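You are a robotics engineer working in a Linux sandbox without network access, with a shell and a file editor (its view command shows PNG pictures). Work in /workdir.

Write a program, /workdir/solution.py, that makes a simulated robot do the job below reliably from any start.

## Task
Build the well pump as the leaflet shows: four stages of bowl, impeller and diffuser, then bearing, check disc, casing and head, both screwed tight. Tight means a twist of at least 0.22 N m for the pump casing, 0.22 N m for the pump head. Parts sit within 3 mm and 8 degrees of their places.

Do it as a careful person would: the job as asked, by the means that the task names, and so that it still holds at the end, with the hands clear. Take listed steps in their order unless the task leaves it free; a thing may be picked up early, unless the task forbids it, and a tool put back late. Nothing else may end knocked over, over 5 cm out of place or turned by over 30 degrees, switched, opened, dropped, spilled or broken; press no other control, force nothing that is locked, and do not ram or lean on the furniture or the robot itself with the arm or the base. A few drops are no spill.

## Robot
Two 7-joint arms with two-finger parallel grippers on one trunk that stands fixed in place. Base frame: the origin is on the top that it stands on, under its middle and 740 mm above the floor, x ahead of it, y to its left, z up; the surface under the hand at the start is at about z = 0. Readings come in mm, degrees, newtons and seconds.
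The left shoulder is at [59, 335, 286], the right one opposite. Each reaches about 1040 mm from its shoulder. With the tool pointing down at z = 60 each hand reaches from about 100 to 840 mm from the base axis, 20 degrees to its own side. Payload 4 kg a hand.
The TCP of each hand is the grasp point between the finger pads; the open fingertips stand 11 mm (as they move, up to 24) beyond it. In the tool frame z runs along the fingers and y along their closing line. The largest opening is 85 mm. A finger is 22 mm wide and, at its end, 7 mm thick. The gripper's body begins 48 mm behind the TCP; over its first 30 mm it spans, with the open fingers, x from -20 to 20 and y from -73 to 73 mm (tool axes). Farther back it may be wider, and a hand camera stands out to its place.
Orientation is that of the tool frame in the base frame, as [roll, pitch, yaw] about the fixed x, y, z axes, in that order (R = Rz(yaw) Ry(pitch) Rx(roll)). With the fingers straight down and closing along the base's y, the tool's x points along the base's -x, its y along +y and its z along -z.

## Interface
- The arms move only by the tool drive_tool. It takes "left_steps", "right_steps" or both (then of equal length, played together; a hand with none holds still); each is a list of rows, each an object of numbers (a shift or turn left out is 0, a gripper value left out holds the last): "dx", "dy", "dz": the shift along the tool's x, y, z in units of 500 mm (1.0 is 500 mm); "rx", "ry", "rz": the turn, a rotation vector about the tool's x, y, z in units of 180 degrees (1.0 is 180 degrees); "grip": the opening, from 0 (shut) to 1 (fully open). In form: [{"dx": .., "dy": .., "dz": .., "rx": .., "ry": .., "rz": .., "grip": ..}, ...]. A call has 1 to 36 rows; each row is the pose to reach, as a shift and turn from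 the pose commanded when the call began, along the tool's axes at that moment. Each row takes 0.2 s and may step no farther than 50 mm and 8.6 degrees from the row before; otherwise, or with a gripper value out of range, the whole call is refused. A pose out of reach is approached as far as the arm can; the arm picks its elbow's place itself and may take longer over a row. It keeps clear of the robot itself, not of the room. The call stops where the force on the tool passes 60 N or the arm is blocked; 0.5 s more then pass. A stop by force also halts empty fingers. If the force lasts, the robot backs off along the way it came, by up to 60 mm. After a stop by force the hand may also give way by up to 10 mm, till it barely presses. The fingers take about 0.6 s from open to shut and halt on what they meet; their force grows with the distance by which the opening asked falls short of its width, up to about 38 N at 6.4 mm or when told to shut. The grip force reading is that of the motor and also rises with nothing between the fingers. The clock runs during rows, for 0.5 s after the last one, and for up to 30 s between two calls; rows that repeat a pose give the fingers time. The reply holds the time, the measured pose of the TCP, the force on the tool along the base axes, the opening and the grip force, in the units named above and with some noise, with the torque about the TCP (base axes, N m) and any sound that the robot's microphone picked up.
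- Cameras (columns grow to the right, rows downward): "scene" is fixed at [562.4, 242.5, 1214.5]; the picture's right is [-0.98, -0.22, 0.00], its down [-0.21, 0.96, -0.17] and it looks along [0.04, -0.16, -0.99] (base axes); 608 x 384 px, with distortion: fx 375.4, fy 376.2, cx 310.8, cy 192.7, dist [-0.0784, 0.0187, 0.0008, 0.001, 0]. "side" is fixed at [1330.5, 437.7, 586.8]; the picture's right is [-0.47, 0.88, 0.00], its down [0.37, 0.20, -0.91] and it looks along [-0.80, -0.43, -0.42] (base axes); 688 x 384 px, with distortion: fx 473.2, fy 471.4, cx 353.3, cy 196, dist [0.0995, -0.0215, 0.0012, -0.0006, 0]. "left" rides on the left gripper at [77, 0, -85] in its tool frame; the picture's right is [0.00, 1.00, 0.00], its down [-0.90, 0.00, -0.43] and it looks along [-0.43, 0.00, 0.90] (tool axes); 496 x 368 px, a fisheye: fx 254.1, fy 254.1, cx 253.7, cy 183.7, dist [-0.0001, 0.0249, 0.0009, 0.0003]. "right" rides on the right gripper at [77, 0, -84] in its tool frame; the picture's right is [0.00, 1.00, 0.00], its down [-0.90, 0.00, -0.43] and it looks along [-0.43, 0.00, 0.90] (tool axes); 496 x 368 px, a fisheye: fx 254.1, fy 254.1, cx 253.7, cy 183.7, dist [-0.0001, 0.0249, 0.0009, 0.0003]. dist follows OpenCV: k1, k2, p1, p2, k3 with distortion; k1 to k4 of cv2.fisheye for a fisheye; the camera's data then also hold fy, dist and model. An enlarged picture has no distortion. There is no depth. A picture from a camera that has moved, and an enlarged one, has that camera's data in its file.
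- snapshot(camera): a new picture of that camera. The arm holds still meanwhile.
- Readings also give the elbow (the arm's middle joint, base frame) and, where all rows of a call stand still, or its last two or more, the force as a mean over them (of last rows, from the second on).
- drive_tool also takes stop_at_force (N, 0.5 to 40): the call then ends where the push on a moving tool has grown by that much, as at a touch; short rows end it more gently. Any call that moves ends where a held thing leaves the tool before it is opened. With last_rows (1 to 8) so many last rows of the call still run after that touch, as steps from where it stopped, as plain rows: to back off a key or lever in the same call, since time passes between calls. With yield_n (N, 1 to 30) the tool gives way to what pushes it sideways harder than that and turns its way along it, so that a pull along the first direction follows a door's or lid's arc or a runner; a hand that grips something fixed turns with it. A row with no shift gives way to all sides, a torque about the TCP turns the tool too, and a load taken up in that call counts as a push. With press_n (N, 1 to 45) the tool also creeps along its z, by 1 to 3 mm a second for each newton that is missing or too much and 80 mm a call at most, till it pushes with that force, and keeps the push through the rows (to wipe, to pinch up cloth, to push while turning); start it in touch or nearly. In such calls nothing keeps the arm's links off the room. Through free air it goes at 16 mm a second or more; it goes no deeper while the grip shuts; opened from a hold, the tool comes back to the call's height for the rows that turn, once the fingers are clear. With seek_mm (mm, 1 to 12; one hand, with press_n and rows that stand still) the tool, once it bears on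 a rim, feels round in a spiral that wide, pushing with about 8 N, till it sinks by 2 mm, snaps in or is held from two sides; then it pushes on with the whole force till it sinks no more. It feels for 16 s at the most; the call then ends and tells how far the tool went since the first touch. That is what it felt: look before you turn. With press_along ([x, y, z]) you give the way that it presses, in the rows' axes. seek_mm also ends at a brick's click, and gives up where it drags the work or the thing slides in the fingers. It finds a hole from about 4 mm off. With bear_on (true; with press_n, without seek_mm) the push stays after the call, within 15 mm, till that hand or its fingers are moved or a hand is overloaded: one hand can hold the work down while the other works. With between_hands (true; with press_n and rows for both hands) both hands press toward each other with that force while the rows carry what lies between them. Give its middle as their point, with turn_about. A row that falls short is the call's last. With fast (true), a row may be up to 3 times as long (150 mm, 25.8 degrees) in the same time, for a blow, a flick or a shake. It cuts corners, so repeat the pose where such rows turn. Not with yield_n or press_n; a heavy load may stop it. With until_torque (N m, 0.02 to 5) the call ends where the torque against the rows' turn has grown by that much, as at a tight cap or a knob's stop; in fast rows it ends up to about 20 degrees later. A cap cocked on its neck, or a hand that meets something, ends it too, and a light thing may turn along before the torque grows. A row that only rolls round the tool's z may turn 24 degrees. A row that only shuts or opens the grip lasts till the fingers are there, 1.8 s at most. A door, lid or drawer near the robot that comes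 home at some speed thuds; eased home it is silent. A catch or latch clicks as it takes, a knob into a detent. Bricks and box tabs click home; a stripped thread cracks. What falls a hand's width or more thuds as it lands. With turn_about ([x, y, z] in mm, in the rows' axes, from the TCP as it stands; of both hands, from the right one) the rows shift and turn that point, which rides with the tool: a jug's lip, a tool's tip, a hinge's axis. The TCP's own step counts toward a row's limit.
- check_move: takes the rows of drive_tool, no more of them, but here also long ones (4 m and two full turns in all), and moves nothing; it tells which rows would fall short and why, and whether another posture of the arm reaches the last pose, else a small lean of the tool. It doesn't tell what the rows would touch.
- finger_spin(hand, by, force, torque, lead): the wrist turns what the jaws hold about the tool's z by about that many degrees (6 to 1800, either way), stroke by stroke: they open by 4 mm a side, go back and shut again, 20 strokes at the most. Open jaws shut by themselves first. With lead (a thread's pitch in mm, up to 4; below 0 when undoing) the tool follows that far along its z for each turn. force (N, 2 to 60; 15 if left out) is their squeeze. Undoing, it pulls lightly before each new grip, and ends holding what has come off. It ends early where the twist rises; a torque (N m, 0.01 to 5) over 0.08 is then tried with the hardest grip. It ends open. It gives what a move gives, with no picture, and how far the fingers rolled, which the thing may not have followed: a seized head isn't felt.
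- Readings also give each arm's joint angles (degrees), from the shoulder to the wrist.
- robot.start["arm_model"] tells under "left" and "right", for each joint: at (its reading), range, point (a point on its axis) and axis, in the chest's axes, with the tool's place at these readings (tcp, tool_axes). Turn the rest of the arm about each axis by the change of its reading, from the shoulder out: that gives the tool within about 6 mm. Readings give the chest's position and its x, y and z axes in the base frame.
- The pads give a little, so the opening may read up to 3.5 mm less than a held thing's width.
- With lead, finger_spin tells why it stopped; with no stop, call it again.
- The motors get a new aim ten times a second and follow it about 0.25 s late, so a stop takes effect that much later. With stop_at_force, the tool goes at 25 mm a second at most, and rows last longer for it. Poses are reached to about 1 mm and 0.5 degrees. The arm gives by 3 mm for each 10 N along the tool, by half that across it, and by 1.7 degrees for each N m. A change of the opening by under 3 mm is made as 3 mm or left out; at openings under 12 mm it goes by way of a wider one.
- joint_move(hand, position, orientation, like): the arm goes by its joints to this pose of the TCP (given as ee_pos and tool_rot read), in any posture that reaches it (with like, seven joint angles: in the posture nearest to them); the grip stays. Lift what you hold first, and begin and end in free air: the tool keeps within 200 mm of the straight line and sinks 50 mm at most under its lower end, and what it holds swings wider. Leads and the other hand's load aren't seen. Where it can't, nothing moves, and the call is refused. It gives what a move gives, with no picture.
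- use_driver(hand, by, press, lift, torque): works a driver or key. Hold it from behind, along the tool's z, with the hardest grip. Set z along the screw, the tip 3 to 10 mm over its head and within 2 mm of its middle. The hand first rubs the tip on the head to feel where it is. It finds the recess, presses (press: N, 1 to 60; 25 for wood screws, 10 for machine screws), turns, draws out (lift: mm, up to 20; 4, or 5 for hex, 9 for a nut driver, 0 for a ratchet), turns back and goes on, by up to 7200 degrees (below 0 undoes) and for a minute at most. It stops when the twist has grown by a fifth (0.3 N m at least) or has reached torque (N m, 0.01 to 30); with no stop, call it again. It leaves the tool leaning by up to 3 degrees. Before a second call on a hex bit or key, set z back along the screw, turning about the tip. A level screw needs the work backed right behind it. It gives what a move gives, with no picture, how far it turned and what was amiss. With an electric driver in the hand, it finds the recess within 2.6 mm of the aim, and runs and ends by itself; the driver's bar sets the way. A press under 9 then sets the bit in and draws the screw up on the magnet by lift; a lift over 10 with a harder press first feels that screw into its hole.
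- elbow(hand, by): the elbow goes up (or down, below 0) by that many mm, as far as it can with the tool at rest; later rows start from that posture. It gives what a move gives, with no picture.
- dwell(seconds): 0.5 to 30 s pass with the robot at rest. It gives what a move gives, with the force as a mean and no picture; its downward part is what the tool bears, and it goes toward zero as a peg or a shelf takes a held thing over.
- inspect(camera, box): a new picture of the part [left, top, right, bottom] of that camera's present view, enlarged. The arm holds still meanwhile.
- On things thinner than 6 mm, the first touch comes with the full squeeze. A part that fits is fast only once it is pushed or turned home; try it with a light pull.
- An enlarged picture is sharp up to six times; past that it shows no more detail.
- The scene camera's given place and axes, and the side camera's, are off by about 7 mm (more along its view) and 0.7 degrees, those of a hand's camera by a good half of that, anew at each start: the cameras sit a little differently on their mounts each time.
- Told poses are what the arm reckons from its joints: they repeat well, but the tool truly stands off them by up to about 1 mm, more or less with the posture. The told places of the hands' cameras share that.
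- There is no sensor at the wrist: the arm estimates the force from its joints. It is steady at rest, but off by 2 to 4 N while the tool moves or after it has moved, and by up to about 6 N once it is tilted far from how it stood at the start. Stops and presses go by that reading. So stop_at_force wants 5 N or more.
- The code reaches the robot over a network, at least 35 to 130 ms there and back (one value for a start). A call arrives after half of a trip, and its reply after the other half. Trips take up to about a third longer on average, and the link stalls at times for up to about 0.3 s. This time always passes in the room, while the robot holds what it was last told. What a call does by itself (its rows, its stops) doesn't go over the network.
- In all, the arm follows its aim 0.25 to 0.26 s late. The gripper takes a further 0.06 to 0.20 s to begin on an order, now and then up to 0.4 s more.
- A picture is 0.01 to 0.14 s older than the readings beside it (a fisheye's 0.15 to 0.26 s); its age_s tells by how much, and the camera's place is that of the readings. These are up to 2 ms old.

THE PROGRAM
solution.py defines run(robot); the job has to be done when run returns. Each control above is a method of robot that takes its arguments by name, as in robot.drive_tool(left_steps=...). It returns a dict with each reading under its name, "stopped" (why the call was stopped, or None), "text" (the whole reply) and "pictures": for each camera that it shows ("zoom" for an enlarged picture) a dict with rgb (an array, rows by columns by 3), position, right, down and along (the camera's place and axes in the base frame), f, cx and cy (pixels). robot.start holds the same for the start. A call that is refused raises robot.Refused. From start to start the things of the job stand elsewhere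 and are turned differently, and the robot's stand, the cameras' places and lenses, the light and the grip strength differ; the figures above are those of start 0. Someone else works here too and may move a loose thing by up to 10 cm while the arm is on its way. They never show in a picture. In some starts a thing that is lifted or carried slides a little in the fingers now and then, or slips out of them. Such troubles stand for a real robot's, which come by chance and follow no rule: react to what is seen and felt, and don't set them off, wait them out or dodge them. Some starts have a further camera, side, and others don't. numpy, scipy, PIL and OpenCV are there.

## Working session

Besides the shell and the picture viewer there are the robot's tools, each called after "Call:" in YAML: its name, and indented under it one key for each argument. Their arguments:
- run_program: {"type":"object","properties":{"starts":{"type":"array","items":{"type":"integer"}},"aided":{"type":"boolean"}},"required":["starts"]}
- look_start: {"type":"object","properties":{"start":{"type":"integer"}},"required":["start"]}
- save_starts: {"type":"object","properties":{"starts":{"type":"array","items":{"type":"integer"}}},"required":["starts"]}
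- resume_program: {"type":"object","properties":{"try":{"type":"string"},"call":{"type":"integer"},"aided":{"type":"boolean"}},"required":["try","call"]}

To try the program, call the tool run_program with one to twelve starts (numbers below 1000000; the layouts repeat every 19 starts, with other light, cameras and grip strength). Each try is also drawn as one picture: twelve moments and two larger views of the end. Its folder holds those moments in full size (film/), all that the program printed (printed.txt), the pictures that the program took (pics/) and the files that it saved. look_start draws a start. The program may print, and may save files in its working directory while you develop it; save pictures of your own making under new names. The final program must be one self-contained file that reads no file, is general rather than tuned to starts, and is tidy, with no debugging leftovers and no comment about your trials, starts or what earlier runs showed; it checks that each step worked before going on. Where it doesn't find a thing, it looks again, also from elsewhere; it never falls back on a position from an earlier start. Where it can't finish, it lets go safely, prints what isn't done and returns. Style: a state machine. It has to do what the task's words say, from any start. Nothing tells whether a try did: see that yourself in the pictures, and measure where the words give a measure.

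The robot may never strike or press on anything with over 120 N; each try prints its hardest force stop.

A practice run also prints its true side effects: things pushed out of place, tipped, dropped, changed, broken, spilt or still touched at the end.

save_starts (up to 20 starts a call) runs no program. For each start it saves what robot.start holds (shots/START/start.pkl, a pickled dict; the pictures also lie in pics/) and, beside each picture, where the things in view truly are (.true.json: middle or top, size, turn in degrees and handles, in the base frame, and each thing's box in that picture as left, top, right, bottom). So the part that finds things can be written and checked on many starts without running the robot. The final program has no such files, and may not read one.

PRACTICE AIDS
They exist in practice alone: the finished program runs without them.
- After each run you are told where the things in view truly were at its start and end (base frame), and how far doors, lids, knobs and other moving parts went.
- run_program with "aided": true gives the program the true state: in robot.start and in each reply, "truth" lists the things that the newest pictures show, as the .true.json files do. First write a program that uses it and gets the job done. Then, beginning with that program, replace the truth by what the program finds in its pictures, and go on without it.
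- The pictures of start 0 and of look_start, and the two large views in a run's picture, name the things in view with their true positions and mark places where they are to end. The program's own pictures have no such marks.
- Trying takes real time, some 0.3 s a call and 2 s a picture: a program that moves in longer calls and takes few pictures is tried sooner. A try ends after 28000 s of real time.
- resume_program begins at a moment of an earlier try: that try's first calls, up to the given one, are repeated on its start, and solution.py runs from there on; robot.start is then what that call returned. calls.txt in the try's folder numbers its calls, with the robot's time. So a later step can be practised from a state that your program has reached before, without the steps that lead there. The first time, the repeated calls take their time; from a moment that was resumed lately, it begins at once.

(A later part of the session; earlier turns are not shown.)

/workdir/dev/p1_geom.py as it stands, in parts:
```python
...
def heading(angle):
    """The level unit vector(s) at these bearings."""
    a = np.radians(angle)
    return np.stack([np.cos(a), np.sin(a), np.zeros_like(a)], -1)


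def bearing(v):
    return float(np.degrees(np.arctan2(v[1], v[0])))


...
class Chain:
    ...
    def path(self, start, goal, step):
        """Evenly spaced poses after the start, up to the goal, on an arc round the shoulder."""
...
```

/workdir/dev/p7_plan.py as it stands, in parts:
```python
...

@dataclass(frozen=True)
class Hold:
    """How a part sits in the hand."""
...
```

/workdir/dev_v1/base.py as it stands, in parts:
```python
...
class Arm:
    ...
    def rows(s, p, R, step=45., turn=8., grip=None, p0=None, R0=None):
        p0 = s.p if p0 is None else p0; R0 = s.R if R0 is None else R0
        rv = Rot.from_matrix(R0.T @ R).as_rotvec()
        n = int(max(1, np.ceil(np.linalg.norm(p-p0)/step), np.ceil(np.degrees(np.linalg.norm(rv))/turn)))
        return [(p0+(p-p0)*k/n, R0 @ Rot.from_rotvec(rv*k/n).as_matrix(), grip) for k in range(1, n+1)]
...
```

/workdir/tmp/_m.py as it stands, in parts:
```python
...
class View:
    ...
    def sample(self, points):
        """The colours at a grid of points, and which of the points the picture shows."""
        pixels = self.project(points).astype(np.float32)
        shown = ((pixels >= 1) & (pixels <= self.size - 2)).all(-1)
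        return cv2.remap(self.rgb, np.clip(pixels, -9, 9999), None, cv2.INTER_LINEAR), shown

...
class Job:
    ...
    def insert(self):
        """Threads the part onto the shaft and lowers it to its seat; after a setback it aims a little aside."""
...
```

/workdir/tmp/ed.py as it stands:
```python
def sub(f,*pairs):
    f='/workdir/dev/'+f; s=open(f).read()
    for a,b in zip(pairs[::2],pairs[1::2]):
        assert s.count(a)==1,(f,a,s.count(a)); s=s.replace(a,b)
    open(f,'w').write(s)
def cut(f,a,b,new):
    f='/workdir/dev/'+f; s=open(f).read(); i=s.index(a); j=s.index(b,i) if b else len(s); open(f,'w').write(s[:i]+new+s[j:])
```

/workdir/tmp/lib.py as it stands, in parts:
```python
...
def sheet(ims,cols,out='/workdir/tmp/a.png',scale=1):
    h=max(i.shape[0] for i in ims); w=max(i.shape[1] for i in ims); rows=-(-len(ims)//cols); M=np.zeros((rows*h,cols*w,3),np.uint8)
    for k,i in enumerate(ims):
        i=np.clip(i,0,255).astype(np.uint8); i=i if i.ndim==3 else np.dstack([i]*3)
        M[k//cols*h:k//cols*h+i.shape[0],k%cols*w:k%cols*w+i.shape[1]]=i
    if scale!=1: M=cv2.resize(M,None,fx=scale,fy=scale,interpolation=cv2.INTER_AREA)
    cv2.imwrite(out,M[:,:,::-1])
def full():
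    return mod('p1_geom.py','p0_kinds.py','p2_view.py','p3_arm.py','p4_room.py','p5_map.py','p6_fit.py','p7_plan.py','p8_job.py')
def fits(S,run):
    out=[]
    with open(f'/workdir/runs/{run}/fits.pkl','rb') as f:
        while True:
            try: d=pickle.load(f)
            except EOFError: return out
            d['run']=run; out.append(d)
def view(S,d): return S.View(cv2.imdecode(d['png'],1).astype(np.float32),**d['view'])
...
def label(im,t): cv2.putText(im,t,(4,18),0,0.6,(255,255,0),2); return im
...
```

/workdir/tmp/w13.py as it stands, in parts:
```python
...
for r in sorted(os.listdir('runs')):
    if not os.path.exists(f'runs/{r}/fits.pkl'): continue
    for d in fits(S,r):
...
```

Call:
run_program:
  starts: [16,12,17,0,14,15]
  aided: true

```text
start 16: the program ran to its end; ended at 1152 s after 787 calls; force stops 0; side effects: none; picture: runs/031_start16/film.png
truly, at the start (base frame, mm): pump bowl middle [460.0, 141.0, 7.0], turned 165.0 degrees; pump impeller middle [470.0, -189.0, 12.0], turned 34.0 degrees; pump diffuser middle [716.0, 39.0, 7.0], turned 155.0 degrees; pump bowl middle [945.0, -33.0, 7.0], turned 103.0 degrees; pump impeller middle [259.0, 140.0, 12.0], turned 118.0 degrees; pump diffuser middle [811.0, 159.0, 7.0], turned 90.0 degrees; pump bowl middle [860.0, -160.0, 7.0], turned 30.0 degrees; pump impeller middle [595.0, 48.0, 12.0], turned 141.0 degrees; pump diffuser middle [720.0, -141.0, 7.0], turned 144.0 degrees; pump bowl middle [615.0, -51.0, 7.0], turned -61.0 degrees; pump impeller middle [510.0, -107.0, 12.0], turned 166.0 degrees; pump diffuser middle [611.0, 179.0, 7.0], turned -131.0 degrees; top bearing middle [360.0, 236.0, 9.0], turned 83.0 degrees; check disc middle [405.0,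 -296.0, 13.0], turned 99.0 degrees; pump casing middle [281.0, -96.0, 28.0], turned 7.0 degrees; pump head middle [84.0, 192.0, 20.0], turned 13.0 degrees
truly, at the end (base frame, mm): pump bowl middle [484.0, 5.0, 70.0], turned 144.0 degrees; pump impeller middle [485.0, 5.0, 103.0], turned 60.0 degrees; pump diffuser middle [485.0, 5.0, 106.0], turned 142.0 degrees; pump bowl middle [485.0, 5.0, 144.0], turned 122.0 degrees; pump impeller middle [485.0, 5.0, 153.0], turned -180.0 degrees; pump diffuser middle [485.0, 5.0, 131.0], turned 62.0 degrees; pump bowl middle [485.0, 5.0, 120.0], turned 57.0 degrees; pump impeller middle [485.0, 5.0, 128.0], turned -179.0 degrees; pump diffuser middle [485.0, 5.0, 156.0], turned 145.0 degrees; pump bowl middle [485.0, 5.0, 95.0], turned -48.0 degrees; pump impeller middle [485.0, 5.0, 78.0], turned -180.0 degrees; pump diffuser middle [485.0, 5.0, 81.0], turned -151.0 degrees; top bearing middle [485.0, 5.0, 171.0], turned 48.0 degrees; check disc middle [484.0, 6.0, 187.0], turned 141.0 degrees; pump casing middle [485.0, 5.0, 123.0], turned 174.0 degrees; pump head middle [485.0, 5.0, 203.0], turned 85.0 degrees
ll()
Setback in the step to put on the diffuser (choose): The truth value of an array with more than one element is ambiguous. Use a.any() or a.all()
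Setback in the step to put on the diffuser (grasp): the fingers shut to 0 mm
Setback in the step to put on the bowl (choose): The truth value of an array with more than one element is ambiguous. Use a.any() or a.all()
Setback in the step to put on the impeller (choose): The truth value of an array with more than one element is ambiguous. Use a.any() or a.all()
Setback in the step to put on the diffuser (choose): The truth value of an array with more than one element is ambiguous. Use a.any() or a.all()
Setback in the step to put on the bowl (choose): The truth value of an array with more than one element is ambiguous. Use a.any() or a.all()
Setback in the step to put on the impeller (choose): The truth value of an array with more than one element is ambiguous. Use a.any() or a.all()
Setback in the step to put on the diffuser (choose): The truth value of an array with more than one element is ambiguous. Use a.any() or a.all()
Setback in the step to put on the bowl (choose): The truth value of an array with more than one element is ambiguous. Use a.any() or a.all()
Setback in the step to put on the impeller (choose): The truth value of an array with more than one element is ambiguous. Use a.any() or a.all()
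Setback in the step to put on the diffuser (choose): The truth value of an array with more than one element is ambiguous. Use a.any() or a.all()
Setback in the step to put on the bearing (choose): The truth value of an array with more than one element is ambiguous. Use a.any() or a.all()
Setback in the step to put on the check disc (choose): The truth value of an array with more than one element is ambiguous. Use a.any() or a.all()
Setback in the step to put on the casing (choose): The truth value of an array with more than one element is ambiguous. Use a.any() or a.all()
Setback in the step to put on the casing (choose): The truth value of an array with more than one element is ambiguous. Use a.any() or a.all()
Setback in the step to put on the casing (insert): it sticks 117 mm over its seat
Setback in the step to put on the casing (choose): The truth value of an array with more than one element is ambiguous. Use a.any() or a.all()
Setback in the step to put on the head (choose): The truth value of an array with more than one element is ambiguous. Use a.any() or a.all()
The pump is built and screwed tight.

start 12: the program ran to its end; ended at 1224 s after 783 calls; force stops 0; side effects: none; picture: runs/031_start12/film.png
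truly, at the start (base frame, mm): pump bowl middle [265.0, 385.0, 7.0], turned 154.0 degrees; pump impeller middle [293.0, -142.0, 12.0], turned 177.0 degrees; pump diffuser middle [512.0, 274.0, 7.0], turned 30.0 degrees; pump bowl middle [462.0, 382.0, 7.0], turned 157.0 degrees; pump impeller middle [284.0, -52.0, 12.0], turned -28.0 degrees; pump diffuser middle [226.0, 241.0, 7.0], turned -19.0 degrees; pump bowl middle [469.0, 162.0, 7.0], turned -152.0 degrees; pump impeller middle [333.0, -314.0, 12.0], turned 141.0 degrees; pump diffuser middle [540.0, 18.0, 7.0], turned 49.0 degrees; pump bowl middle [318.0, 200.0, 7.0], turned 33.0 degrees; pump impeller middle [236.0, 58.0, 12.0], turned -116.0 degrees; pump diffuser middle [416.0, 279.0, 7.0], turned -113.0 degrees; top bearing middle [155.0, -275.0, 9.0], turned -158.0 degrees; check disc middle [507.0, -72.0, 13.0], turned 89.0 degrees; pump casing middle [452.0, 37.0, 28.0], turned 77.0 degrees; pump head middle [434.0, -166.0, 20.0], turned 56.0 degrees
truly, at the end (base frame, mm): pump bowl middle [345.0, 35.0, 144.0], turned 7.0 degrees; pump impeller middle [345.0, 35.0, 78.0], turned 151.0 degrees; pump diffuser middle [345.0, 35.0, 81.0], turned 31.0 degrees; pump bowl middle [345.0, 35.0, 95.0], turned 84.0 degrees; pump impeller middle [345.0, 35.0, 128.0], turned -30.0 degrees; pump diffuser middle [345.0, 35.0, 156.0], turned 14.0 degrees; pump bowl middle [345.0, 35.0, 70.0], turned -171.0 degrees; pump impeller middle [345.0, 35.0, 153.0], turned -90.0 degrees; pump diffuser middle [345.0, 35.0, 106.0], turned 76.0 degrees; pump bowl middle [345.0, 35.0, 120.0], turned 22.0 degrees; pump impeller middle [345.0, 35.0, 103.0], turned -150.0 degrees; pump diffuser middle [345.0, 35.0,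 131.0], turned -120.0 degrees; top bearing middle [345.0, 34.0, 171.0], turned 100.0 degrees; check disc middle [345.0, 35.0, 187.0], turned 96.0 degrees; pump casing middle [345.0, 35.0, 123.0], turned 68.0 degrees; pump head middle [345.0, 35.0, 203.0], turned 65.0 degrees
 truth value of an array with more than one element is ambiguous. Use a.any() or a.all()
Setback in the step to put on the diffuser (choose): The truth value of an array with more than one element is ambiguous. Use a.any() or a.all()
Setback in the step to put on the bowl (choose): The truth value of an array with more than one element is ambiguous. Use a.any() or a.all()
Setback in the step to put on the impeller (choose): The truth value of an array with more than one element is ambiguous. Use a.any() or a.all()
Setback in the step to put on the diffuser (choose): The truth value of an array with more than one element is ambiguous. Use a.any() or a.all()
Setback in the step to put on the diffuser (choose): The truth value of an array with more than one element is ambiguous. Use a.any() or a.all()
Setback in the step to put on the bowl (choose): The truth value of an array with more than one element is ambiguous. Use a.any() or a.all()
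Setback in the step to put on the impeller (choose): The truth value of an array with more than one element is ambiguous. Use a.any() or a.all()
Setback in the step to put on the diffuser (choose): The truth value of an array with more than one element is ambiguous. Use a.any() or a.all()
Setback in the step to put on the bowl (choose): The truth value of an array with more than one element is ambiguous. Use a.any() or a.all()
Setback in the step to put on the bowl (grasp): the fingers shut to 0 mm
Setback in the step to put on the impeller (choose): The truth value of an array with more than one element is ambiguous. Use a.any() or a.all()
Setback in the step to put on the diffuser (choose): The truth value of an array with more than one element is ambiguous. Use a.any() or a.all()
Setback in the step to put on the bearing (choose): The truth value of an array with more than one element is ambiguous. Use a.any() or a.all()
Setback in the step to put on the check disc (choose): The truth value of an array with more than one element is ambiguous. Use a.any() or a.all()
Setback in the step to put on the casing (choose): The truth value of an array with more than one element is ambiguous. Use a.any() or a.all()
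Setback in the step to put on the casing (choose): The truth value of an array with more than one element is ambiguous. Use a.any() or a.all()
Setback in the step to put on the head (choose): The truth value of an array with more than one element is ambiguous. Use a.any() or a.all()
The pump is built and screwed tight.

start 17: the program ran to its end; ended at 1271 s after 813 calls; force stops 0; side effects: none; picture: runs/031_start17/film.png
truly, at the start (base frame, mm): pump bowl middle [602.0, 66.0, 7.0], turned -23.0 degrees; pump impeller middle [131.0, -68.0, 12.0], turned 30.0 degrees; pump diffuser middle [657.0, -9.0, 7.0], turned -91.0 degrees; pump bowl middle [415.0, -130.0, 7.0], turned -162.0 degrees; pump impeller middle [56.0, 87.0, 12.0], turned -179.0 degrees; pump diffuser middle [796.0, 13.0, 7.0], turned 52.0 degrees; pump bowl middle [684.0, 204.0, 7.0], turned 52.0 degrees; pump impeller middle [289.0, -79.0, 12.0], turned 178.0 degrees; pump diffuser middle [637.0, -113.0, 7.0], turned -1.0 degrees; pump bowl middle [890.0, -107.0, 7.0], turned -49.0 degrees; pump impeller middle [329.0, -250.0, 12.0], turned 60.0 degrees; pump diffuser middle [790.0, -187.0, 7.0], turned 168.0 degrees; top bearing middle [458.0, 121.0, 9.0], turned 168.0 degrees; check disc middle [381.0, 136.0, 13.0], turned -154.0 degrees; pump casing middle [182.0, -191.0, 28.0], turned 85.0 degrees; pump head middle [192.0, 145.0, 20.0], turned -117.0 degrees
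truly, at the end (base frame, mm): pump bowl middle [485.0, 5.0, 95.0], turned -34.0 degrees; pump impeller middle [485.0, 5.0, 103.0], turned 119.0 degrees; pump diffuser middle [485.0, 5.0, 81.0], turned -96.0 degrees; pump bowl middle [485.0, 5.0, 70.0], turned -147.0 degrees; pump impeller middle [485.0, 5.0, 153.0], turned 120.0 degrees; pump diffuser middle [485.0, 4.0, 131.0], turned 39.0 degrees; pump bowl middle [485.0, 5.0, 120.0], turned 27.0 degrees; pump impeller middle [485.0, 5.0, 78.0], turned -180.0 degrees; pump diffuser middle [485.0, 5.0, 106.0], turned -3.0 degrees; pump bowl middle [485.0, 5.0, 144.0], turned -25.0 degrees; pump impeller middle [485.0, 5.0, 128.0], turned 59.0 degrees; pump diffuser middle [485.0, 5.0, 156.0], turned 65.0 degrees; top bearing middle [485.0, 4.0, 171.0], turned 135.0 degrees; check disc middle [484.0, 4.0, 187.0], turned -95.0 degrees; pump casing middle [485.0, 5.0, 123.0], turned -91.0 degrees; pump head middle [485.0, 5.0, 203.0], turned -47.0 degrees
array with more than one element is ambiguous. Use a.any() or a.all()
Setback in the step to put on the diffuser (choose): The truth value of an array with more than one element is ambiguous. Use a.any() or a.all()
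Setback in the step to put on the bowl (choose): The truth value of an array with more than one element is ambiguous. Use a.any() or a.all()
Setback in the step to put on the impeller (choose): The truth value of an array with more than one element is ambiguous. Use a.any() or a.all()
Setback in the step to put on the diffuser (choose): The truth value of an array with more than one element is ambiguous. Use a.any() or a.all()
Setback in the step to put on the bowl (choose): The truth value of an array with more than one element is ambiguous. Use a.any() or a.all()
Setback in the step to put on the impeller (choose): The truth value of an array with more than one element is ambiguous. Use a.any() or a.all()
Setback in the step to put on the diffuser (choose): The truth value of an array with more than one element is ambiguous. Use a.any() or a.all()
Setback in the step to put on the diffuser (grasp): stopped in row 6 (left hand): the held thing left the tool; the commanded pose is now the measured one
Setback in the step to put on the diffuser (choose): The truth value of an array with more than one element is ambiguous. Use a.any() or a.all()
Setback in the step to put on the diffuser (choose): The truth value of an array with more than one element is ambiguous. Use a.any() or a.all()
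Setback in the step to put on the diffuser (survey): the left hand fell short
Setback in the step to put on the diffuser (choose): The truth value of an array with more than one element is ambiguous. Use a.any() or a.all()
Setback in the step to put on the bearing (choose): The truth value of an array with more than one element is ambiguous. Use a.any() or a.all()
Setback in the step to put on the check disc (choose): The truth value of an array with more than one element is ambiguous. Use a.any() or a.all()
Setback in the step to put on the casing (choose): The truth value of an array with more than one element is ambiguous. Use a.any() or a.all()
Setback in the step to put on the casing (choose): The truth value of an array with more than one element is ambiguous. Use a.any() or a.all()
Setback in the step to put on the head (choose): The truth value of an array with more than one element is ambiguous. Use a.any() or a.all()
The pump is built and screwed tight.

start 0: the program ran to its end; ended at 1002 s after 766 calls; force stops 0; side effects: none; picture: runs/031_start0/film.png
truly, at the start (base frame, mm): pump bowl middle [521.0, 182.0, 7.0], turned -170.0 degrees; pump impeller middle [334.0, 186.0, 12.0], turned -36.0 degrees; pump diffuser middle [714.0, -23.0, 7.0], turned -82.0 degrees; pump bowl middle [632.0, 184.0, 7.0], turned -127.0 degrees; pump impeller middle [113.0, -33.0, 12.0], turned 24.0 degrees; pump diffuser middle [453.0, -207.0, 7.0], turned -106.0 degrees; pump bowl middle [351.0, -31.0, 7.0], turned -29.0 degrees; pump impeller middle [438.0, -97.0, 12.0], turned -120.0 degrees; pump diffuser middle [358.0, -155.0, 7.0], turned -94.0 degrees; pump bowl middle [828.0, -63.0, 7.0], turned -130.0 degrees; pump impeller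 middle [559.0, 95.0, 12.0], turned 5.0 degrees; pump diffuser middle [712.0, -133.0, 7.0], turned 78.0 degrees; top bearing middle [208.0, -49.0, 9.0], turned -133.0 degrees; check disc middle [401.0, 112.0, 13.0], turned 121.0 degrees; pump casing middle [544.0, -113.0, 28.0], turned -10.0 degrees; pump head middle [117.0, -197.0, 20.0], turned -75.0 degrees
truly, at the end (base frame, mm): pump bowl middle [485.0, 5.0, 70.0], turned 171.0 degrees; pump impeller middle [485.0, 5.0, 153.0], turned 0.0 degrees; pump diffuser middle [485.0, 6.0, 131.0], turned -93.0 degrees; pump bowl middle [485.0, 6.0, 120.0], turned -151.0 degrees; pump impeller middle [485.0, 5.0, 128.0], turned 120.0 degrees; pump diffuser middle [485.0, 6.0, 106.0], turned -91.0 degrees; pump bowl middle [485.0, 5.0, 95.0], turned -16.0 degrees; pump impeller middle [485.0, 5.0, 103.0], turned -120.0 degrees; pump diffuser middle [485.0, 5.0, 81.0], turned -73.0 degrees; pump bowl middle [485.0, 5.0, 144.0], turned -142.0 degrees; pump impeller middle [485.0, 5.0, 78.0], turned 0.0 degrees; pump diffuser middle [485.0, 6.0, 156.0], turned 78.0 degrees; top bearing middle [485.0, 6.0, 171.0], turned -48.0 degrees; check disc middle [484.0, 6.0, 187.0], turned 155.0 degrees; pump casing middle [299.0, -67.0, 28.0], turned -59.0 degrees; pump head middle [117.0, -197.0, 20.0], turned -75.0 degrees
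he truth value of an array with more than one element is ambiguous. Use a.any() or a.all()
Setback in the step to put on the diffuser (choose): The truth value of an array with more than one element is ambiguous. Use a.any() or a.all()
Setback in the step to put on the bowl (choose): The truth value of an array with more than one element is ambiguous. Use a.any() or a.all()
Setback in the step to put on the impeller (choose): The truth value of an array with more than one element is ambiguous. Use a.any() or a.all()
Setback in the step to put on the diffuser (choose): The truth value of an array with more than one element is ambiguous. Use a.any() or a.all()
Setback in the step to put on the bowl (choose): The truth value of an array with more than one element is ambiguous. Use a.any() or a.all()
Setback in the step to put on the impeller (choose): The truth value of an array with more than one element is ambiguous. Use a.any() or a.all()
Setback in the step to put on the diffuser (choose): The truth value of an array with more than one element is ambiguous. Use a.any() or a.all()
Setback in the step to put on the bearing (choose): The truth value of an array with more than one element is ambiguous. Use a.any() or a.all()
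Setback in the step to put on the check disc (choose): The truth value of an array with more than one element is ambiguous. Use a.any() or a.all()
Setback in the step to put on the casing (choose): The truth value of an array with more than one element is ambiguous. Use a.any() or a.all()
Setback in the step to put on the casing (choose): The truth value of an array with more than one element is ambiguous. Use a.any() or a.all()
Setback in the step to put on the casing (choose): The truth value of an array with more than one element is ambiguous. Use a.any() or a.all()
Setback in the step to put on the casing (insert): it sticks 13 mm over its seat
Setback in the step to put on the casing (choose): The truth value of an array with more than one element is ambiguous. Use a.any() or a.all()
Setback in the step to put on the casing (choose): The truth value of an array with more than one element is ambiguous. Use a.any() or a.all()
Setback in the step to put on the casing (insert): it sticks 117 mm over its seat
Setback in the step to put on the casing (choose): The truth value of an array with more than one element is ambiguous. Use a.any() or a.all()
Not done: put on the casing; screw down the casing; put on the head; screw down the head.

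start 14: the program ran to its end; ended at 1325 s after 878 calls; force stops 0; side effects: none; picture: runs/031_start14/film.png
truly, at the start (base frame, mm): pump bowl middle [458.0, -75.0, 7.0], turned -30.0 degrees; pump impeller middle [272.0, -149.0, 12.0], turned -95.0 degrees; pump diffuser middle [174.0, 180.0, 7.0], turned 150.0 degrees; pump bowl middle [471.0, 212.0, 7.0], turned 65.0 degrees; pump impeller middle [183.0, -110.0, 12.0], turned -55.0 degrees; pump diffuser middle [495.0, 323.0, 7.0], turned -18.0 degrees; pump bowl middle [644.0, -82.0, 7.0], turned 65.0 degrees; pump impeller middle [346.0, -210.0, 12.0], turned -131.0 degrees; pump diffuser middle [494.0, 32.0, 7.0], turned 155.0 degrees; pump bowl middle [336.0, 292.0, 7.0], turned 180.0 degrees; pump impeller middle [522.0, -197.0, 12.0], turned 158.0 degrees; pump diffuser middle [385.0, 95.0, 7.0], turned 67.0 degrees; top bearing middle [371.0, -309.0, 9.0], turned -145.0 degrees; check disc middle [232.0, 39.0, 13.0], turned 101.0 degrees; pump casing middle [581.0, -306.0, 28.0], turned -31.0 degrees; pump head middle [194.0, -383.0, 20.0], turned 26.0 degrees
truly, at the end (base frame, mm): pump bowl middle [345.0, -65.0, 70.0], turned -39.0 degrees; pump impeller middle [345.0, -65.0, 128.0], turned -90.0 degrees; pump diffuser middle [345.0, -65.0, 131.0], turned 141.0 degrees; pump bowl middle [345.0, -65.0, 95.0], turned 57.0 degrees; pump impeller middle [345.0, -65.0, 78.0], turned -30.0 degrees; pump diffuser middle [345.0, -65.0, 156.0], turned -139.0 degrees; pump bowl middle [345.0, -65.0, 120.0], turned 6.0 degrees; pump impeller middle [345.0, -65.0, 103.0], turned -90.0 degrees; pump diffuser middle [345.0, -65.0, 81.0], turned 135.0 degrees; pump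 bowl middle [345.0, -65.0, 145.0], turned 63.0 degrees; pump impeller middle [345.0, -65.0, 153.0], turned 151.0 degrees; pump diffuser middle [345.0, -65.0, 106.0], turned 73.0 degrees; top bearing middle [345.0, -64.0, 171.0], turned -90.0 degrees; check disc middle [791.0, -271.0, 11.0], turned -167.0 degrees; pump casing middle [345.0, -65.0, 123.0], turned -65.0 degrees; pump head middle [345.0, -65.0, 203.0], turned -58.0 degrees
ray with more than one element is ambiguous. Use a.any() or a.all()
Setback in the step to put on the diffuser (choose): The truth value of an array with more than one element is ambiguous. Use a.any() or a.all()
Setback in the step to put on the diffuser (grasp): the fingers shut to 0 mm
Setback in the step to put on the bowl (choose): The truth value of an array with more than one element is ambiguous. Use a.any() or a.all()
Setback in the step to put on the impeller (choose): The truth value of an array with more than one element is ambiguous. Use a.any() or a.all()
Setback in the step to put on the diffuser (choose): The truth value of an array with more than one element is ambiguous. Use a.any() or a.all()
Setback in the step to put on the bowl (choose): The truth value of an array with more than one element is ambiguous. Use a.any() or a.all()
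Setback in the step to put on the impeller (choose): The truth value of an array with more than one element is ambiguous. Use a.any() or a.all()
Setback in the step to put on the diffuser (choose): The truth value of an array with more than one element is ambiguous. Use a.any() or a.all()
Setback in the step to put on the bearing (choose): The truth value of an array with more than one element is ambiguous. Use a.any() or a.all()
Setback in the step to put on the check disc (choose): The truth value of an array with more than one element is ambiguous. Use a.any() or a.all()
Setback in the step to put on the casing (choose): The truth value of an array with more than one element is ambiguous. Use a.any() or a.all()
Setback in the step to put on the casing (choose): The truth value of an array with more than one element is ambiguous. Use a.any() or a.all()
Setback in the step to put on the casing (choose): The truth value of an array with more than one element is ambiguous. Use a.any() or a.all()
Setback in the step to put on the casing (insert): it sticks 121 mm over its seat
Setback in the step to put on the casing (choose): The truth value of an array with more than one element is ambiguous. Use a.any() or a.all()
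Setback in the step to put on the casing (insert): it sticks 117 mm over its seat
Setback in the step to put on the casing (choose): The truth value of an array with more than one element is ambiguous. Use a.any() or a.all()
Setback in the step to put on the head (choose): The truth value of an array with more than one element is ambiguous. Use a.any() or a.all()
The pump is built and screwed tight.

start 15: the program ran to its end; ended at 1252 s after 838 calls; force stops 0; side effects: none; picture: runs/031_start15/film.png
truly, at the start (base frame, mm): pump bowl middle [333.0, 286.0, 7.0], turned -30.0 degrees; pump impeller middle [373.0, -117.0, 12.0], turned 0.0 degrees; pump diffuser middle [327.0, 431.0, 7.0], turned 74.0 degrees; pump bowl middle [224.0, 223.0, 7.0], turned -154.0 degrees; pump impeller middle [164.0, 136.0, 12.0], turned -102.0 degrees; pump diffuser middle [353.0, 549.0, 7.0], turned 103.0 degrees; pump bowl middle [475.0, 85.0, 7.0], turned -173.0 degrees; pump impeller middle [454.0, -34.0, 12.0], turned 70.0 degrees; pump diffuser middle [150.0, 437.0, 7.0], turned 44.0 degrees; pump bowl middle [431.0, 211.0, 7.0], turned -102.0 degrees; pump impeller middle [630.0, 81.0, 12.0], turned 104.0 degrees; pump diffuser middle [472.0, 398.0, 7.0], turned -114.0 degrees; top bearing middle [175.0, -137.0, 9.0], turned 151.0 degrees; check disc middle [210.0, 16.0, 13.0], turned 156.0 degrees; pump casing middle [317.0, -11.0, 28.0], turned 140.0 degrees; pump head middle [449.0, -126.0, 20.0], turned 28.0 degrees
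truly, at the end (base frame, mm): pump bowl middle [345.0, 135.0, 120.0], turned -25.0 degrees; pump diffuser middle [345.0, 135.0, 131.0], turned 51.0 degrees; pump bowl middle [345.0, 135.0, 144.0], turned -92.0 degrees; pump impeller middle [345.0, 135.0, 153.0], turned -150.0 degrees; pump diffuser middle [345.0, 135.0, 106.0], turned 30.0 degrees; pump bowl middle [345.0, 135.0, 70.0], turned 139.0 degrees; pump impeller middle [345.0, 135.0, 78.0], turned 149.0 degrees; pump diffuser middle [345.0, 136.0, 156.0], turned 35.0 degrees; pump bowl middle [345.0, 135.0, 95.0], turned -105.0 degrees; pump impeller middle [345.0, 135.0, 128.0], turned 90.0 degrees; pump diffuser middle [345.0, 135.0, 81.0], turned -127.0 degrees; top bearing middle [344.0, 135.0, 171.0], turned 166.0 degrees; check disc middle [344.0, 135.0, 187.0], turned 89.0 degrees; pump casing middle [345.0, 135.0, 123.0], turned -42.0 degrees; pump head middle [345.0, 135.0, 203.0], turned 92.0 degrees
one element is ambiguous. Use a.any() or a.all()
Setback in the step to put on the diffuser (choose): The truth value of an array with more than one element is ambiguous. Use a.any() or a.all()
Setback in the step to put on the bowl (choose): The truth value of an array with more than one element is ambiguous. Use a.any() or a.all()
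Setback in the step to put on the impeller (choose): The truth value of an array with more than one element is ambiguous. Use a.any() or a.all()
Setback in the step to put on the diffuser (choose): The truth value of an array with more than one element is ambiguous. Use a.any() or a.all()
Setback in the step to put on the bowl (choose): The truth value of an array with more than one element is ambiguous. Use a.any() or a.all()
Setback in the step to put on the impeller (choose): The truth value of an array with more than one element is ambiguous. Use a.any() or a.all()
Setback in the step to put on the diffuser (choose): The truth value of an array with more than one element is ambiguous. Use a.any() or a.all()
Setback in the step to put on the bearing (choose): The truth value of an array with more than one element is ambiguous. Use a.any() or a.all()
Setback in the step to put on the check disc (choose): The truth value of an array with more than one element is ambiguous. Use a.any() or a.all()
Setback in the step to put on the check disc (choose): The truth value of an array with more than one element is ambiguous. Use a.any() or a.all()
Setback in the step to put on the check disc (grasp): the fingers met something on their way down
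Setback in the step to put on the check disc (choose): The truth value of an array with more than one element is ambiguous. Use a.any() or a.all()
Setback in the step to put on the casing (choose): The truth value of an array with more than one element is ambiguous. Use a.any() or a.all()
Setback in the step to put on the casing (carry): stopped in row 5 (right hand): the held thing left the tool; the commanded pose is now the measured one
Setback in the step to put on the casing (choose): The truth value of an array with more than one element is ambiguous. Use a.any() or a.all()
Setback in the step to put on the casing (choose): The truth value of an array with more than one element is ambiguous. Use a.any() or a.all()
Setback in the step to put on the head (choose): The truth value of an array with more than one element is ambiguous. Use a.any() or a.all()
The pump is built and screwed tight.
```

```bash
cd /workdir && python3 - <<'EOF'
import sys; sys.path.insert(0,'tmp')
from ed import *
sub('p7_plan.py','@dataclass(frozen=True)\nclass Stance','@dataclass(frozen=True, eq=False)\nclass Stance')
EOF
for s in 14 0 16; do echo == $s; ./lg 031_start$s 175 | awk '/ choose 14 casing/{p=1} / choose 16/{p=0} p' | grep -E "posture|pick|fit |insert|feel.*True|!! Tr|put_down" | cut -c1-165; done
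```

```text
== 14
[669 806s] pick right [ 569.3 -332. 0. ] casing az -30 lean -20 up 70 cpu 0.2
[673 814s] posture casing [ 574.3 -309.6 0. ] -> [ 580.7 -306.9 0. ] yaw 149 tilt 90 score 0.97 [([581.0, -306.0, 28.0], -31.0, 90)]
[686 822s] pick right [ 580.7 -306.9 0. ] casing az 149 lean -30 up 60 cpu 0.3
[696 845s] fit gauge casing [345.9 -67.7 228.4] d [-1.3 -0.1 0.8] t [ 0. -0. -0.] share 0.77 [([345.0, -67.0, 297.0], -58.0, 180)]
[696 845s] insert 14 casing r [347.5 -70.2 298.1] az 123 lean 60 gap 55.7
[702 859s] feel -16.3 10 True F [ 3.7 1. -4.8] part [ 0.8 0.1 54.8]
[704 860s] fit measure casing [345.4 -65.3 54.4] d [-0. -0.4 -0.5] t [-0. -0. -0.] share 0.81 []
[707 869s] put_down 14 casing r [345.8 -68.6 298. ] az 123 lean 60 gap 55.7
[710 884s] feel -18.0 7 True F [ 2.7 -0.3 -4.8] part [ 150.6 -124.6 29.7]
[725 896s] pick right [ 515.5 -228.7 0. ] casing az 96 lean -30 up 60 cpu 0.8
[731 906s] posture casing [ 516.9 -228.2 0. ] -> [ 506.4 -226.9 0. ] yaw 99 tilt 90 score 0.78 [([506.0, -226.0, 28.0], 9.0, 90)]
[737 920s] fit gauge casing [345.3 -66.2 229.5] d [-0.4 0.2 0.8] t [ 0. -0. 0.] share 0.76 [([345.0, -65.0, 298.0], -46.0, 0)]
[737 920s] insert 14 casing r [347.6 -69.4 299.2] az 123 lean 60 gap 54.7
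[741 924s] feel -139.7 12 True F [ 2.9 1.7 -5.8] part [ 0. 0.5 181.5]
[741 924s] !! Trouble('it sticks 121 mm over its seat') [347.3 -68.1 251.3] 54.7 [ 25.2 34.3 30. 107.2 -57.6 96.3 152.9]
[744 929s] put_down 14 casing r [347.1 -68. 297.8] az 123 lean 60 gap 54.7
[747 940s] feel -18.0 7 True F [ 0.2 -0.5 -2. ] part [ 171.1 -258.8 28.4]
[762 953s] pick right [ 515.1 -259.3 0. ] casing az 102 lean -10 up 80 cpu 0.9
[767 963s] posture casing [ 512. -258.5 0. ] -> [ 505.8 -257.5 0. ] yaw 99 tilt 90 score 0.79 [([506.0, -257.0, 28.0], 9.0, 90)]
[776 982s] fit gauge casing [344.6 -64.9 227.3] d [0.6 0.1 0.1] t [ 0. -0. -0.] share 0.74 [([345.0, -65.0, 296.0], 134.0, 0)]
[776 982s] insert 14 casing r [341.4 -60.3 296.1] az -57 lean 80 gap 54.7
[781 988s] feel -140.2 12 True F [-0.5 -2.5 -8.3] part [ 0.5 -1.4 178.3]
[781 988s] !! Trouble('it sticks 117 mm over its seat') [342.4 -62.3 247.1] 54.7 [ 88.8 53.6 19.7 88. 40.3 99.5 -142. ]
[784 992s] put_down 14 casing r [342.3 -61.8 296.6] az -57 lean 80 gap 54.7
[787 1005s] feel -18.0 7 True F [ 1.5 0.2 -1.7] part [ 150.1 -125.7 26.1]
[802 1017s] pick right [ 515.4 -257.4 0. ] casing az -84 lean -30 up 60 cpu 0.1
[807 1026s] posture casing [ 517.4 -256.6 0. ] -> [ 505.5 -256. 0. ] yaw 99 tilt 90 score 0.80 [([506.0, -255.0, 28.0], -171.0, 90)]
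[814 1043s] fit gauge casing [345.3 -67.1 227.6] d [-1.2 0.2 -1.1] t [-0. -0. 0.] share 0.74 [([345.0, -66.0, 296.0], -66.0, 0)]
[814 1043s] insert 14 casing r [346.4 -70.4 299.2] az 103 lean 60 gap 54.7
[820 1056s] feel -16.1 10 True F [ 4.2 0.3 -7. ] part [-0.2 0.3 60.9]
[822 1057s] fit measure casing [345.6 -65.8 60.5] d [-0.4 -0.4 -0.4] t [-0. -0. 0.] share 0.78 [([345.0, -65.0, 129.0], -66.0, 0)]
[832 1162s] fit measure casing [344.8 -65.8 55.5] d [ 0.2 -0.3 -1. ] t [-0. 0. 0.] share 0.85 [([345.0, -65.0, 123.0], -63.0, 0)]
== 0
[635 770s] pick right [563.5 -94.8 0. ] casing az -18 lean -10 up 80 cpu 0.5
[638 777s] posture casing [ 538. -121.8 0. ] -> [ 542.8 -114.1 0. ] yaw 171 tilt 90 score 0.99 [([544.0, -113.0, 28.0], -10.0, 90)]
[651 786s] pick left [ 542.8 -114.1 0. ] casing az -189 lean -30 up 60 cpu 0.1
[661 811s] fit gauge casing [486.3 7.8 226.5] d [-1.3 1. -1.6] t [0. 0. 0.] share 0.69 [([485.0, 5.0, 296.0], 82.0, 180)]
[661 811s] insert 14 casing l [485.6 10.9 298.6] az -97 lean 60 gap 56.0
[664 823s] feel -17.0 10 True F [ 0.7 2.3 -1.6] part [ 0.3 0. 54. ]
[666 824s] fit measure casing [486. 7. 54.] d [-0.7 0.8 -0. ] t [-0. -0. 0.] share 0.76 []
[669 833s] put_down 14 casing l [484.3 9. 300. ] az -97 lean 60 gap 55.6
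[672 845s] feel -18.0 7 True F [-0.7 -1. -2.7] part [-129.5 -33.4 28.6]
[687 856s] pick left [293.9 -57.8 0. ] casing az 36 lean -30 up 60 cpu 0.1
[692 866s] posture casing [295. -52.5 0. ] -> [297.8 -63.8 0. ] yaw 31 tilt 90 score 0.97 [([298.0, -65.0, 28.0], -59.0, 90)]
[700 881s] fit gauge casing [485.2 7. 226.2] d [-0.3 0.9 -1.9] t [ 0. -0. 0.] share 0.76 [([486.0, 5.0, 295.0], 171.0, 0)]
[700 881s] insert 14 casing l [481.1 7.2 298.6] az -17 lean 60 gap 55.2
[703 890s] feel -140.2 12 True F [-2.2 -1.2 -3.3] part [ 0.8 0.7 74.1]
[703 890s] !! Trouble('it sticks 13 mm over its seat') [481.5 7.3 146.5] 55.2 [ 22.4 51.3 -47.6 134.5 131.8 81.4 -149.3]
[706 899s] put_down 14 casing l [481.2 7.4 300.7] az -17 lean 60 gap 55.2
[709 912s] feel -18.0 7 True F [ 1.8 2.3 -1.8] part [ 17.2 131.2 28. ]
[724 925s] pick left [489.2 209.4 0. ] casing az 78 lean -30 up 60 cpu 1.3
[727 934s] posture casing [525.6 204.7 0. ] -> [524.6 203.5 0. ] yaw 74 tilt 90 score 0.93 [([525.0, 202.0, 28.0], -16.0, 90)]
[740 947s] pick left [524.6 203.5 0. ] casing az 74 lean -30 up 60 cpu 0.1
[750 969s] fit gauge casing [484.9 8.1 226.5] d [-0.3 1.1 -1.6] t [-0. -0. -0.] share 0.63 [([485.0, 6.0, 295.0], 136.0, 0)]
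[750 969s] insert 14 casing l [482. 10.9 298.6] az -57 lean 60 gap 55.2
[755 975s] feel -139.2 12 True F [-1.5 1. -5.1] part [ 0.4 -1.2 178.4]
[755 975s] !! Trouble('it sticks 117 mm over its seat') [481.9 8.5 250.5] 54.9 [-20.5 30.7 -52.8 130.7 27.6 -23.7 10.2]
[758 980s] put_down 14 casing l [482.4 9.8 299.9] az -57 lean 60 gap 54.9
[761 992s] feel -18.0 7 True F [ 1.3 -1.4 -0.5] part [-246.1 -104. 28.8]
== 16
[654 775s] pick left [278.8 -68.1 0. ] casing az 6 lean -30 up 60 cpu 0.1
[660 785s] posture casing [ 282.2 -108.1 0. ] -> [281.5 -95.1 0. ] yaw 7 tilt 90 score 0.97 [([281.0, -96.0, 28.0], 7.0, 90)]
[673 796s] pick left [281.5 -95.1 0. ] casing az 7 lean -30 up 60 cpu 0.1
[683 817s] fit gauge casing [485.4 6.3 226.4] d [-0.1 0.5 -1.1] t [-0. -0. 0.] share 0.71 [([487.0, 6.0, 295.0], -177.0, 0)]
[683 817s] insert 14 casing l [481.6 5.7 298. ] az 3 lean 60 gap 55.6
[688 823s] feel -139.9 12 True F [ 2.4 0.9 -7.9] part [ 0.7 -0.8 177.9]
[688 823s] !! Trouble('it sticks 117 mm over its seat') [481.6 4.7 249.5] 55.6 [ 68.8 26.8 4.6 117.9 87.4 51.5 -138. ]
[691 828s] put_down 14 casing l [481. 4.9 300.6] az 3 lean 60 gap 55.6
[694 839s] feel -18.0 7 True F [-0.5 0.6 -2.8] part [-246.9 -104.9 28.5]
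[709 851s] pick left [287.1 -48.3 0. ] casing az 36 lean -30 up 60 cpu 0.1
[713 859s] posture casing [296.2 -55.1 0. ] -> [299.8 -65.5 0. ] yaw 32 tilt 90 score 0.72 [([300.0, -67.0, 28.0], -59.0, 90)]
[722 875s] fit gauge casing [485.3 6.5 227. ] d [ 0.4 0.4 -1.6] t [ 0. 0. -0.] share 0.74 [([486.0, 5.0, 295.0], 171.0, 1)]
[722 875s] insert 14 casing l [481. 7.1 299.1] az -17 lean 60 gap 55.2
[728 888s] feel -15.2 10 True F [ 1.3 0.3 -6.3] part [ 0.1 -0.8 61.3]
[730 889s] fit measure casing [484.1 5.9 60.6] d [-0.9 -0.7 -1. ] t [ 0. -0. 0.] share 0.79 [([485.0, 5.0, 129.0], 173.0, 0)]
[737 990s] fit measure casing [484.3 6. 54.9] d [ 0.8 -0.1 -1.6] t [-0. 0. -0.] share 0.84 [([485.0, 5.0, 123.0], 176.0, 0)]
```

```bash
cd /workdir && cat > tmp/w16.py <<'EOF'
import sys; sys.path.insert(0,'tmp')
from lib import *
S=full(); last=None
for d in fits(S,sys.argv[1]):
    t=[(u['centre'],u['tilt']) for u in d['truth'] or [] if sys.argv[2] in u['name']]
    if t and t!=last and d['call']>int(sys.argv[3]): print(d['call'],d['tag'],t); last=t
EOF
python3 tmp/w16.py 031_start14 disc 620 | head -20; ./lg 031_start14 150 | awk '/ insert 13/{p=1} / choose 14/{p=0} p'; for r in 019_start0 019_start3 020_start4 020_start5 020_start6 020_start7 020_start8 020_start9 021_start11 021_start12 021_start13 027_start1 027_start9 031_start12 031_start15 031_start17; do echo -n "$r: "; ./lg $r 150 | awk '/ insert .* casing/{p=1; printf "| lean %s ", $(NF-2)} /check|recover/{p=0} p && /feel.*True/{printf "%s ", $NF}'; echo; done
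```

```text
623 measure [([232.0, 39.0, 13.0], 0)]
648 gauge [([345.0, -66.0, 242.0], 0)]
655 measure [([346.0, -65.0, 187.0], 0)]
718 notice [([363.0, -80.0, 186.0], 108)]
755 notice [([791.0, -271.0, 11.0], 114)]
[648 787s] insert 13 check disc r [340.2 -70.3 263.5] az 43 lean 30 gap 12.0
[652 791s] feel -5.1 12 False F [ 0.5 -2. -2.5] part [ -0.1 -0.1 181.4]
[653 794s] feel -16.4 10 True F [ 0.5 -1.9 -1.6] part [ 0.5 0.3 174.6]
[653 794s] check 13 check disc r [340.7 -68.4 208.8] az 43 lean 30 gap 12.0
[655 795s] fit measure check disc [345.6 -65.4 175.4] d [ 0.5 -0.3 0.8] t [ 0. 0. -0.] share 0.65 [([346.0, -65.0, 187.0], 109.0, 0)]
019_start0: | lean 80 176.8] 176.6] 176.7] 176.5] 176.6] | lean 60 60.5] 
019_start3: | lean 90 177.1] 177.3] 177.2] 177.1] 177.3] | lean 60 | lean 60 58.7] 
020_start4: | lean 80 ] 
020_start5: | lean 90 55.6] | lean 60 61.6] 
020_start6: | lean 80 | lean 60 60.9] 
020_start7: | lean 90 60.5] 
020_start8: | lean 60 61.5] 
020_start9: | lean 80 60.8] 
021_start11: 
021_start12: 
021_start13: 
027_start1: | lean 70 60.2] 
027_start9: | lean 90 61.6] 
031_start12: | lean 60 | lean 60 60.4] 
031_start15: | lean 90 ] 
031_start17: | lean 60 ] 
```

```bash
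cd /workdir && cat > tmp/w17.py <<'EOF'
import sys; sys.path.insert(0,'tmp')
from lib import *
S=full(); ims=[]
for r,calls in (('031_start14',(696,737,704,822)),('031_start0',(661,700))):
    D={d['call']:d for d in fits(S,r) if d.get('kind')=='casing' and d['tag'] in('gauge','measure')}
    for c in calls: ims.append(label(cv2.resize(view(S,D[c]).rgb.astype(np.uint8),(400,400),interpolation=cv2.INTER_AREA),f'{c}'))
sheet([ims[i] for i in (0,2,4,1,3,5)],3)
EOF
python3 tmp/w17.py
```

```text
(no output)
```

View /workdir/tmp/a.png

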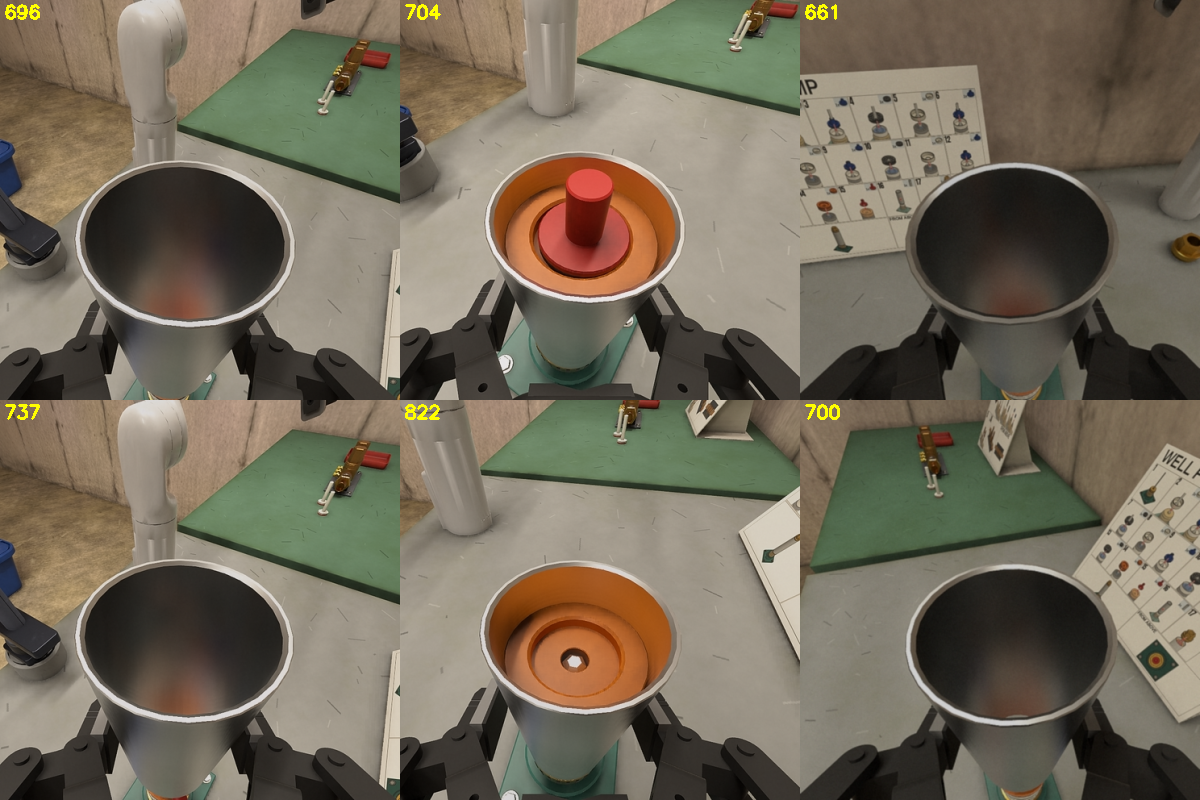

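```bash
cd /workdir && cat > tmp/w17.py <<'EOF'
import sys,os; sys.path.insert(0,'tmp')
from lib import *
S=full(); rows={0:[],180:[]}
for r in sorted(os.listdir('runs')):
    if not os.path.exists(f'runs/{r}/fits.pkl') or r[:3]<'019': continue
    for d in fits(S,r):
        if d.get('kind')!='casing' or d['tag']!='gauge': continue
        t=[u['tilt'] for u in d['truth'] or [] if 'casing' in u['name']]
        if not t: continue
        v=view(S,d); p,ax,_=d['out']; a=S.bearing((p-v.p))+np.arange(-180,180,1.)
        rr=np.arange(22,30,0.125); pts=p+(S.heading(a)[None]*rr[:,None,None]+136*S.UP)@ax.T
        im=v.sample(pts)[0].astype(np.uint8).copy(); cv2.putText(im,f"{r[:3]}/{r[9:]} h{v.p[2]-p[2]-136:.0f}",(2,12),0,0.4,(255,255,0),1)
        rows[180*(t[0]>90)].append(im)
print({k:len(v) for k,v in rows.items()})
n=9; ims=[]
for i in range(n): ims+= [rows[180][i] if i<len(rows[180]) else 0*rows[0][0], rows[0][2*i%len(rows[0])], rows[0][(2*i+1)%len(rows[0])]]
sheet([np.pad(i,((0,4),(0,6),(0,0))) for i in ims],3)
EOF
python3 tmp/w17.py
```

```text
{0: 23, 180: 8}
```

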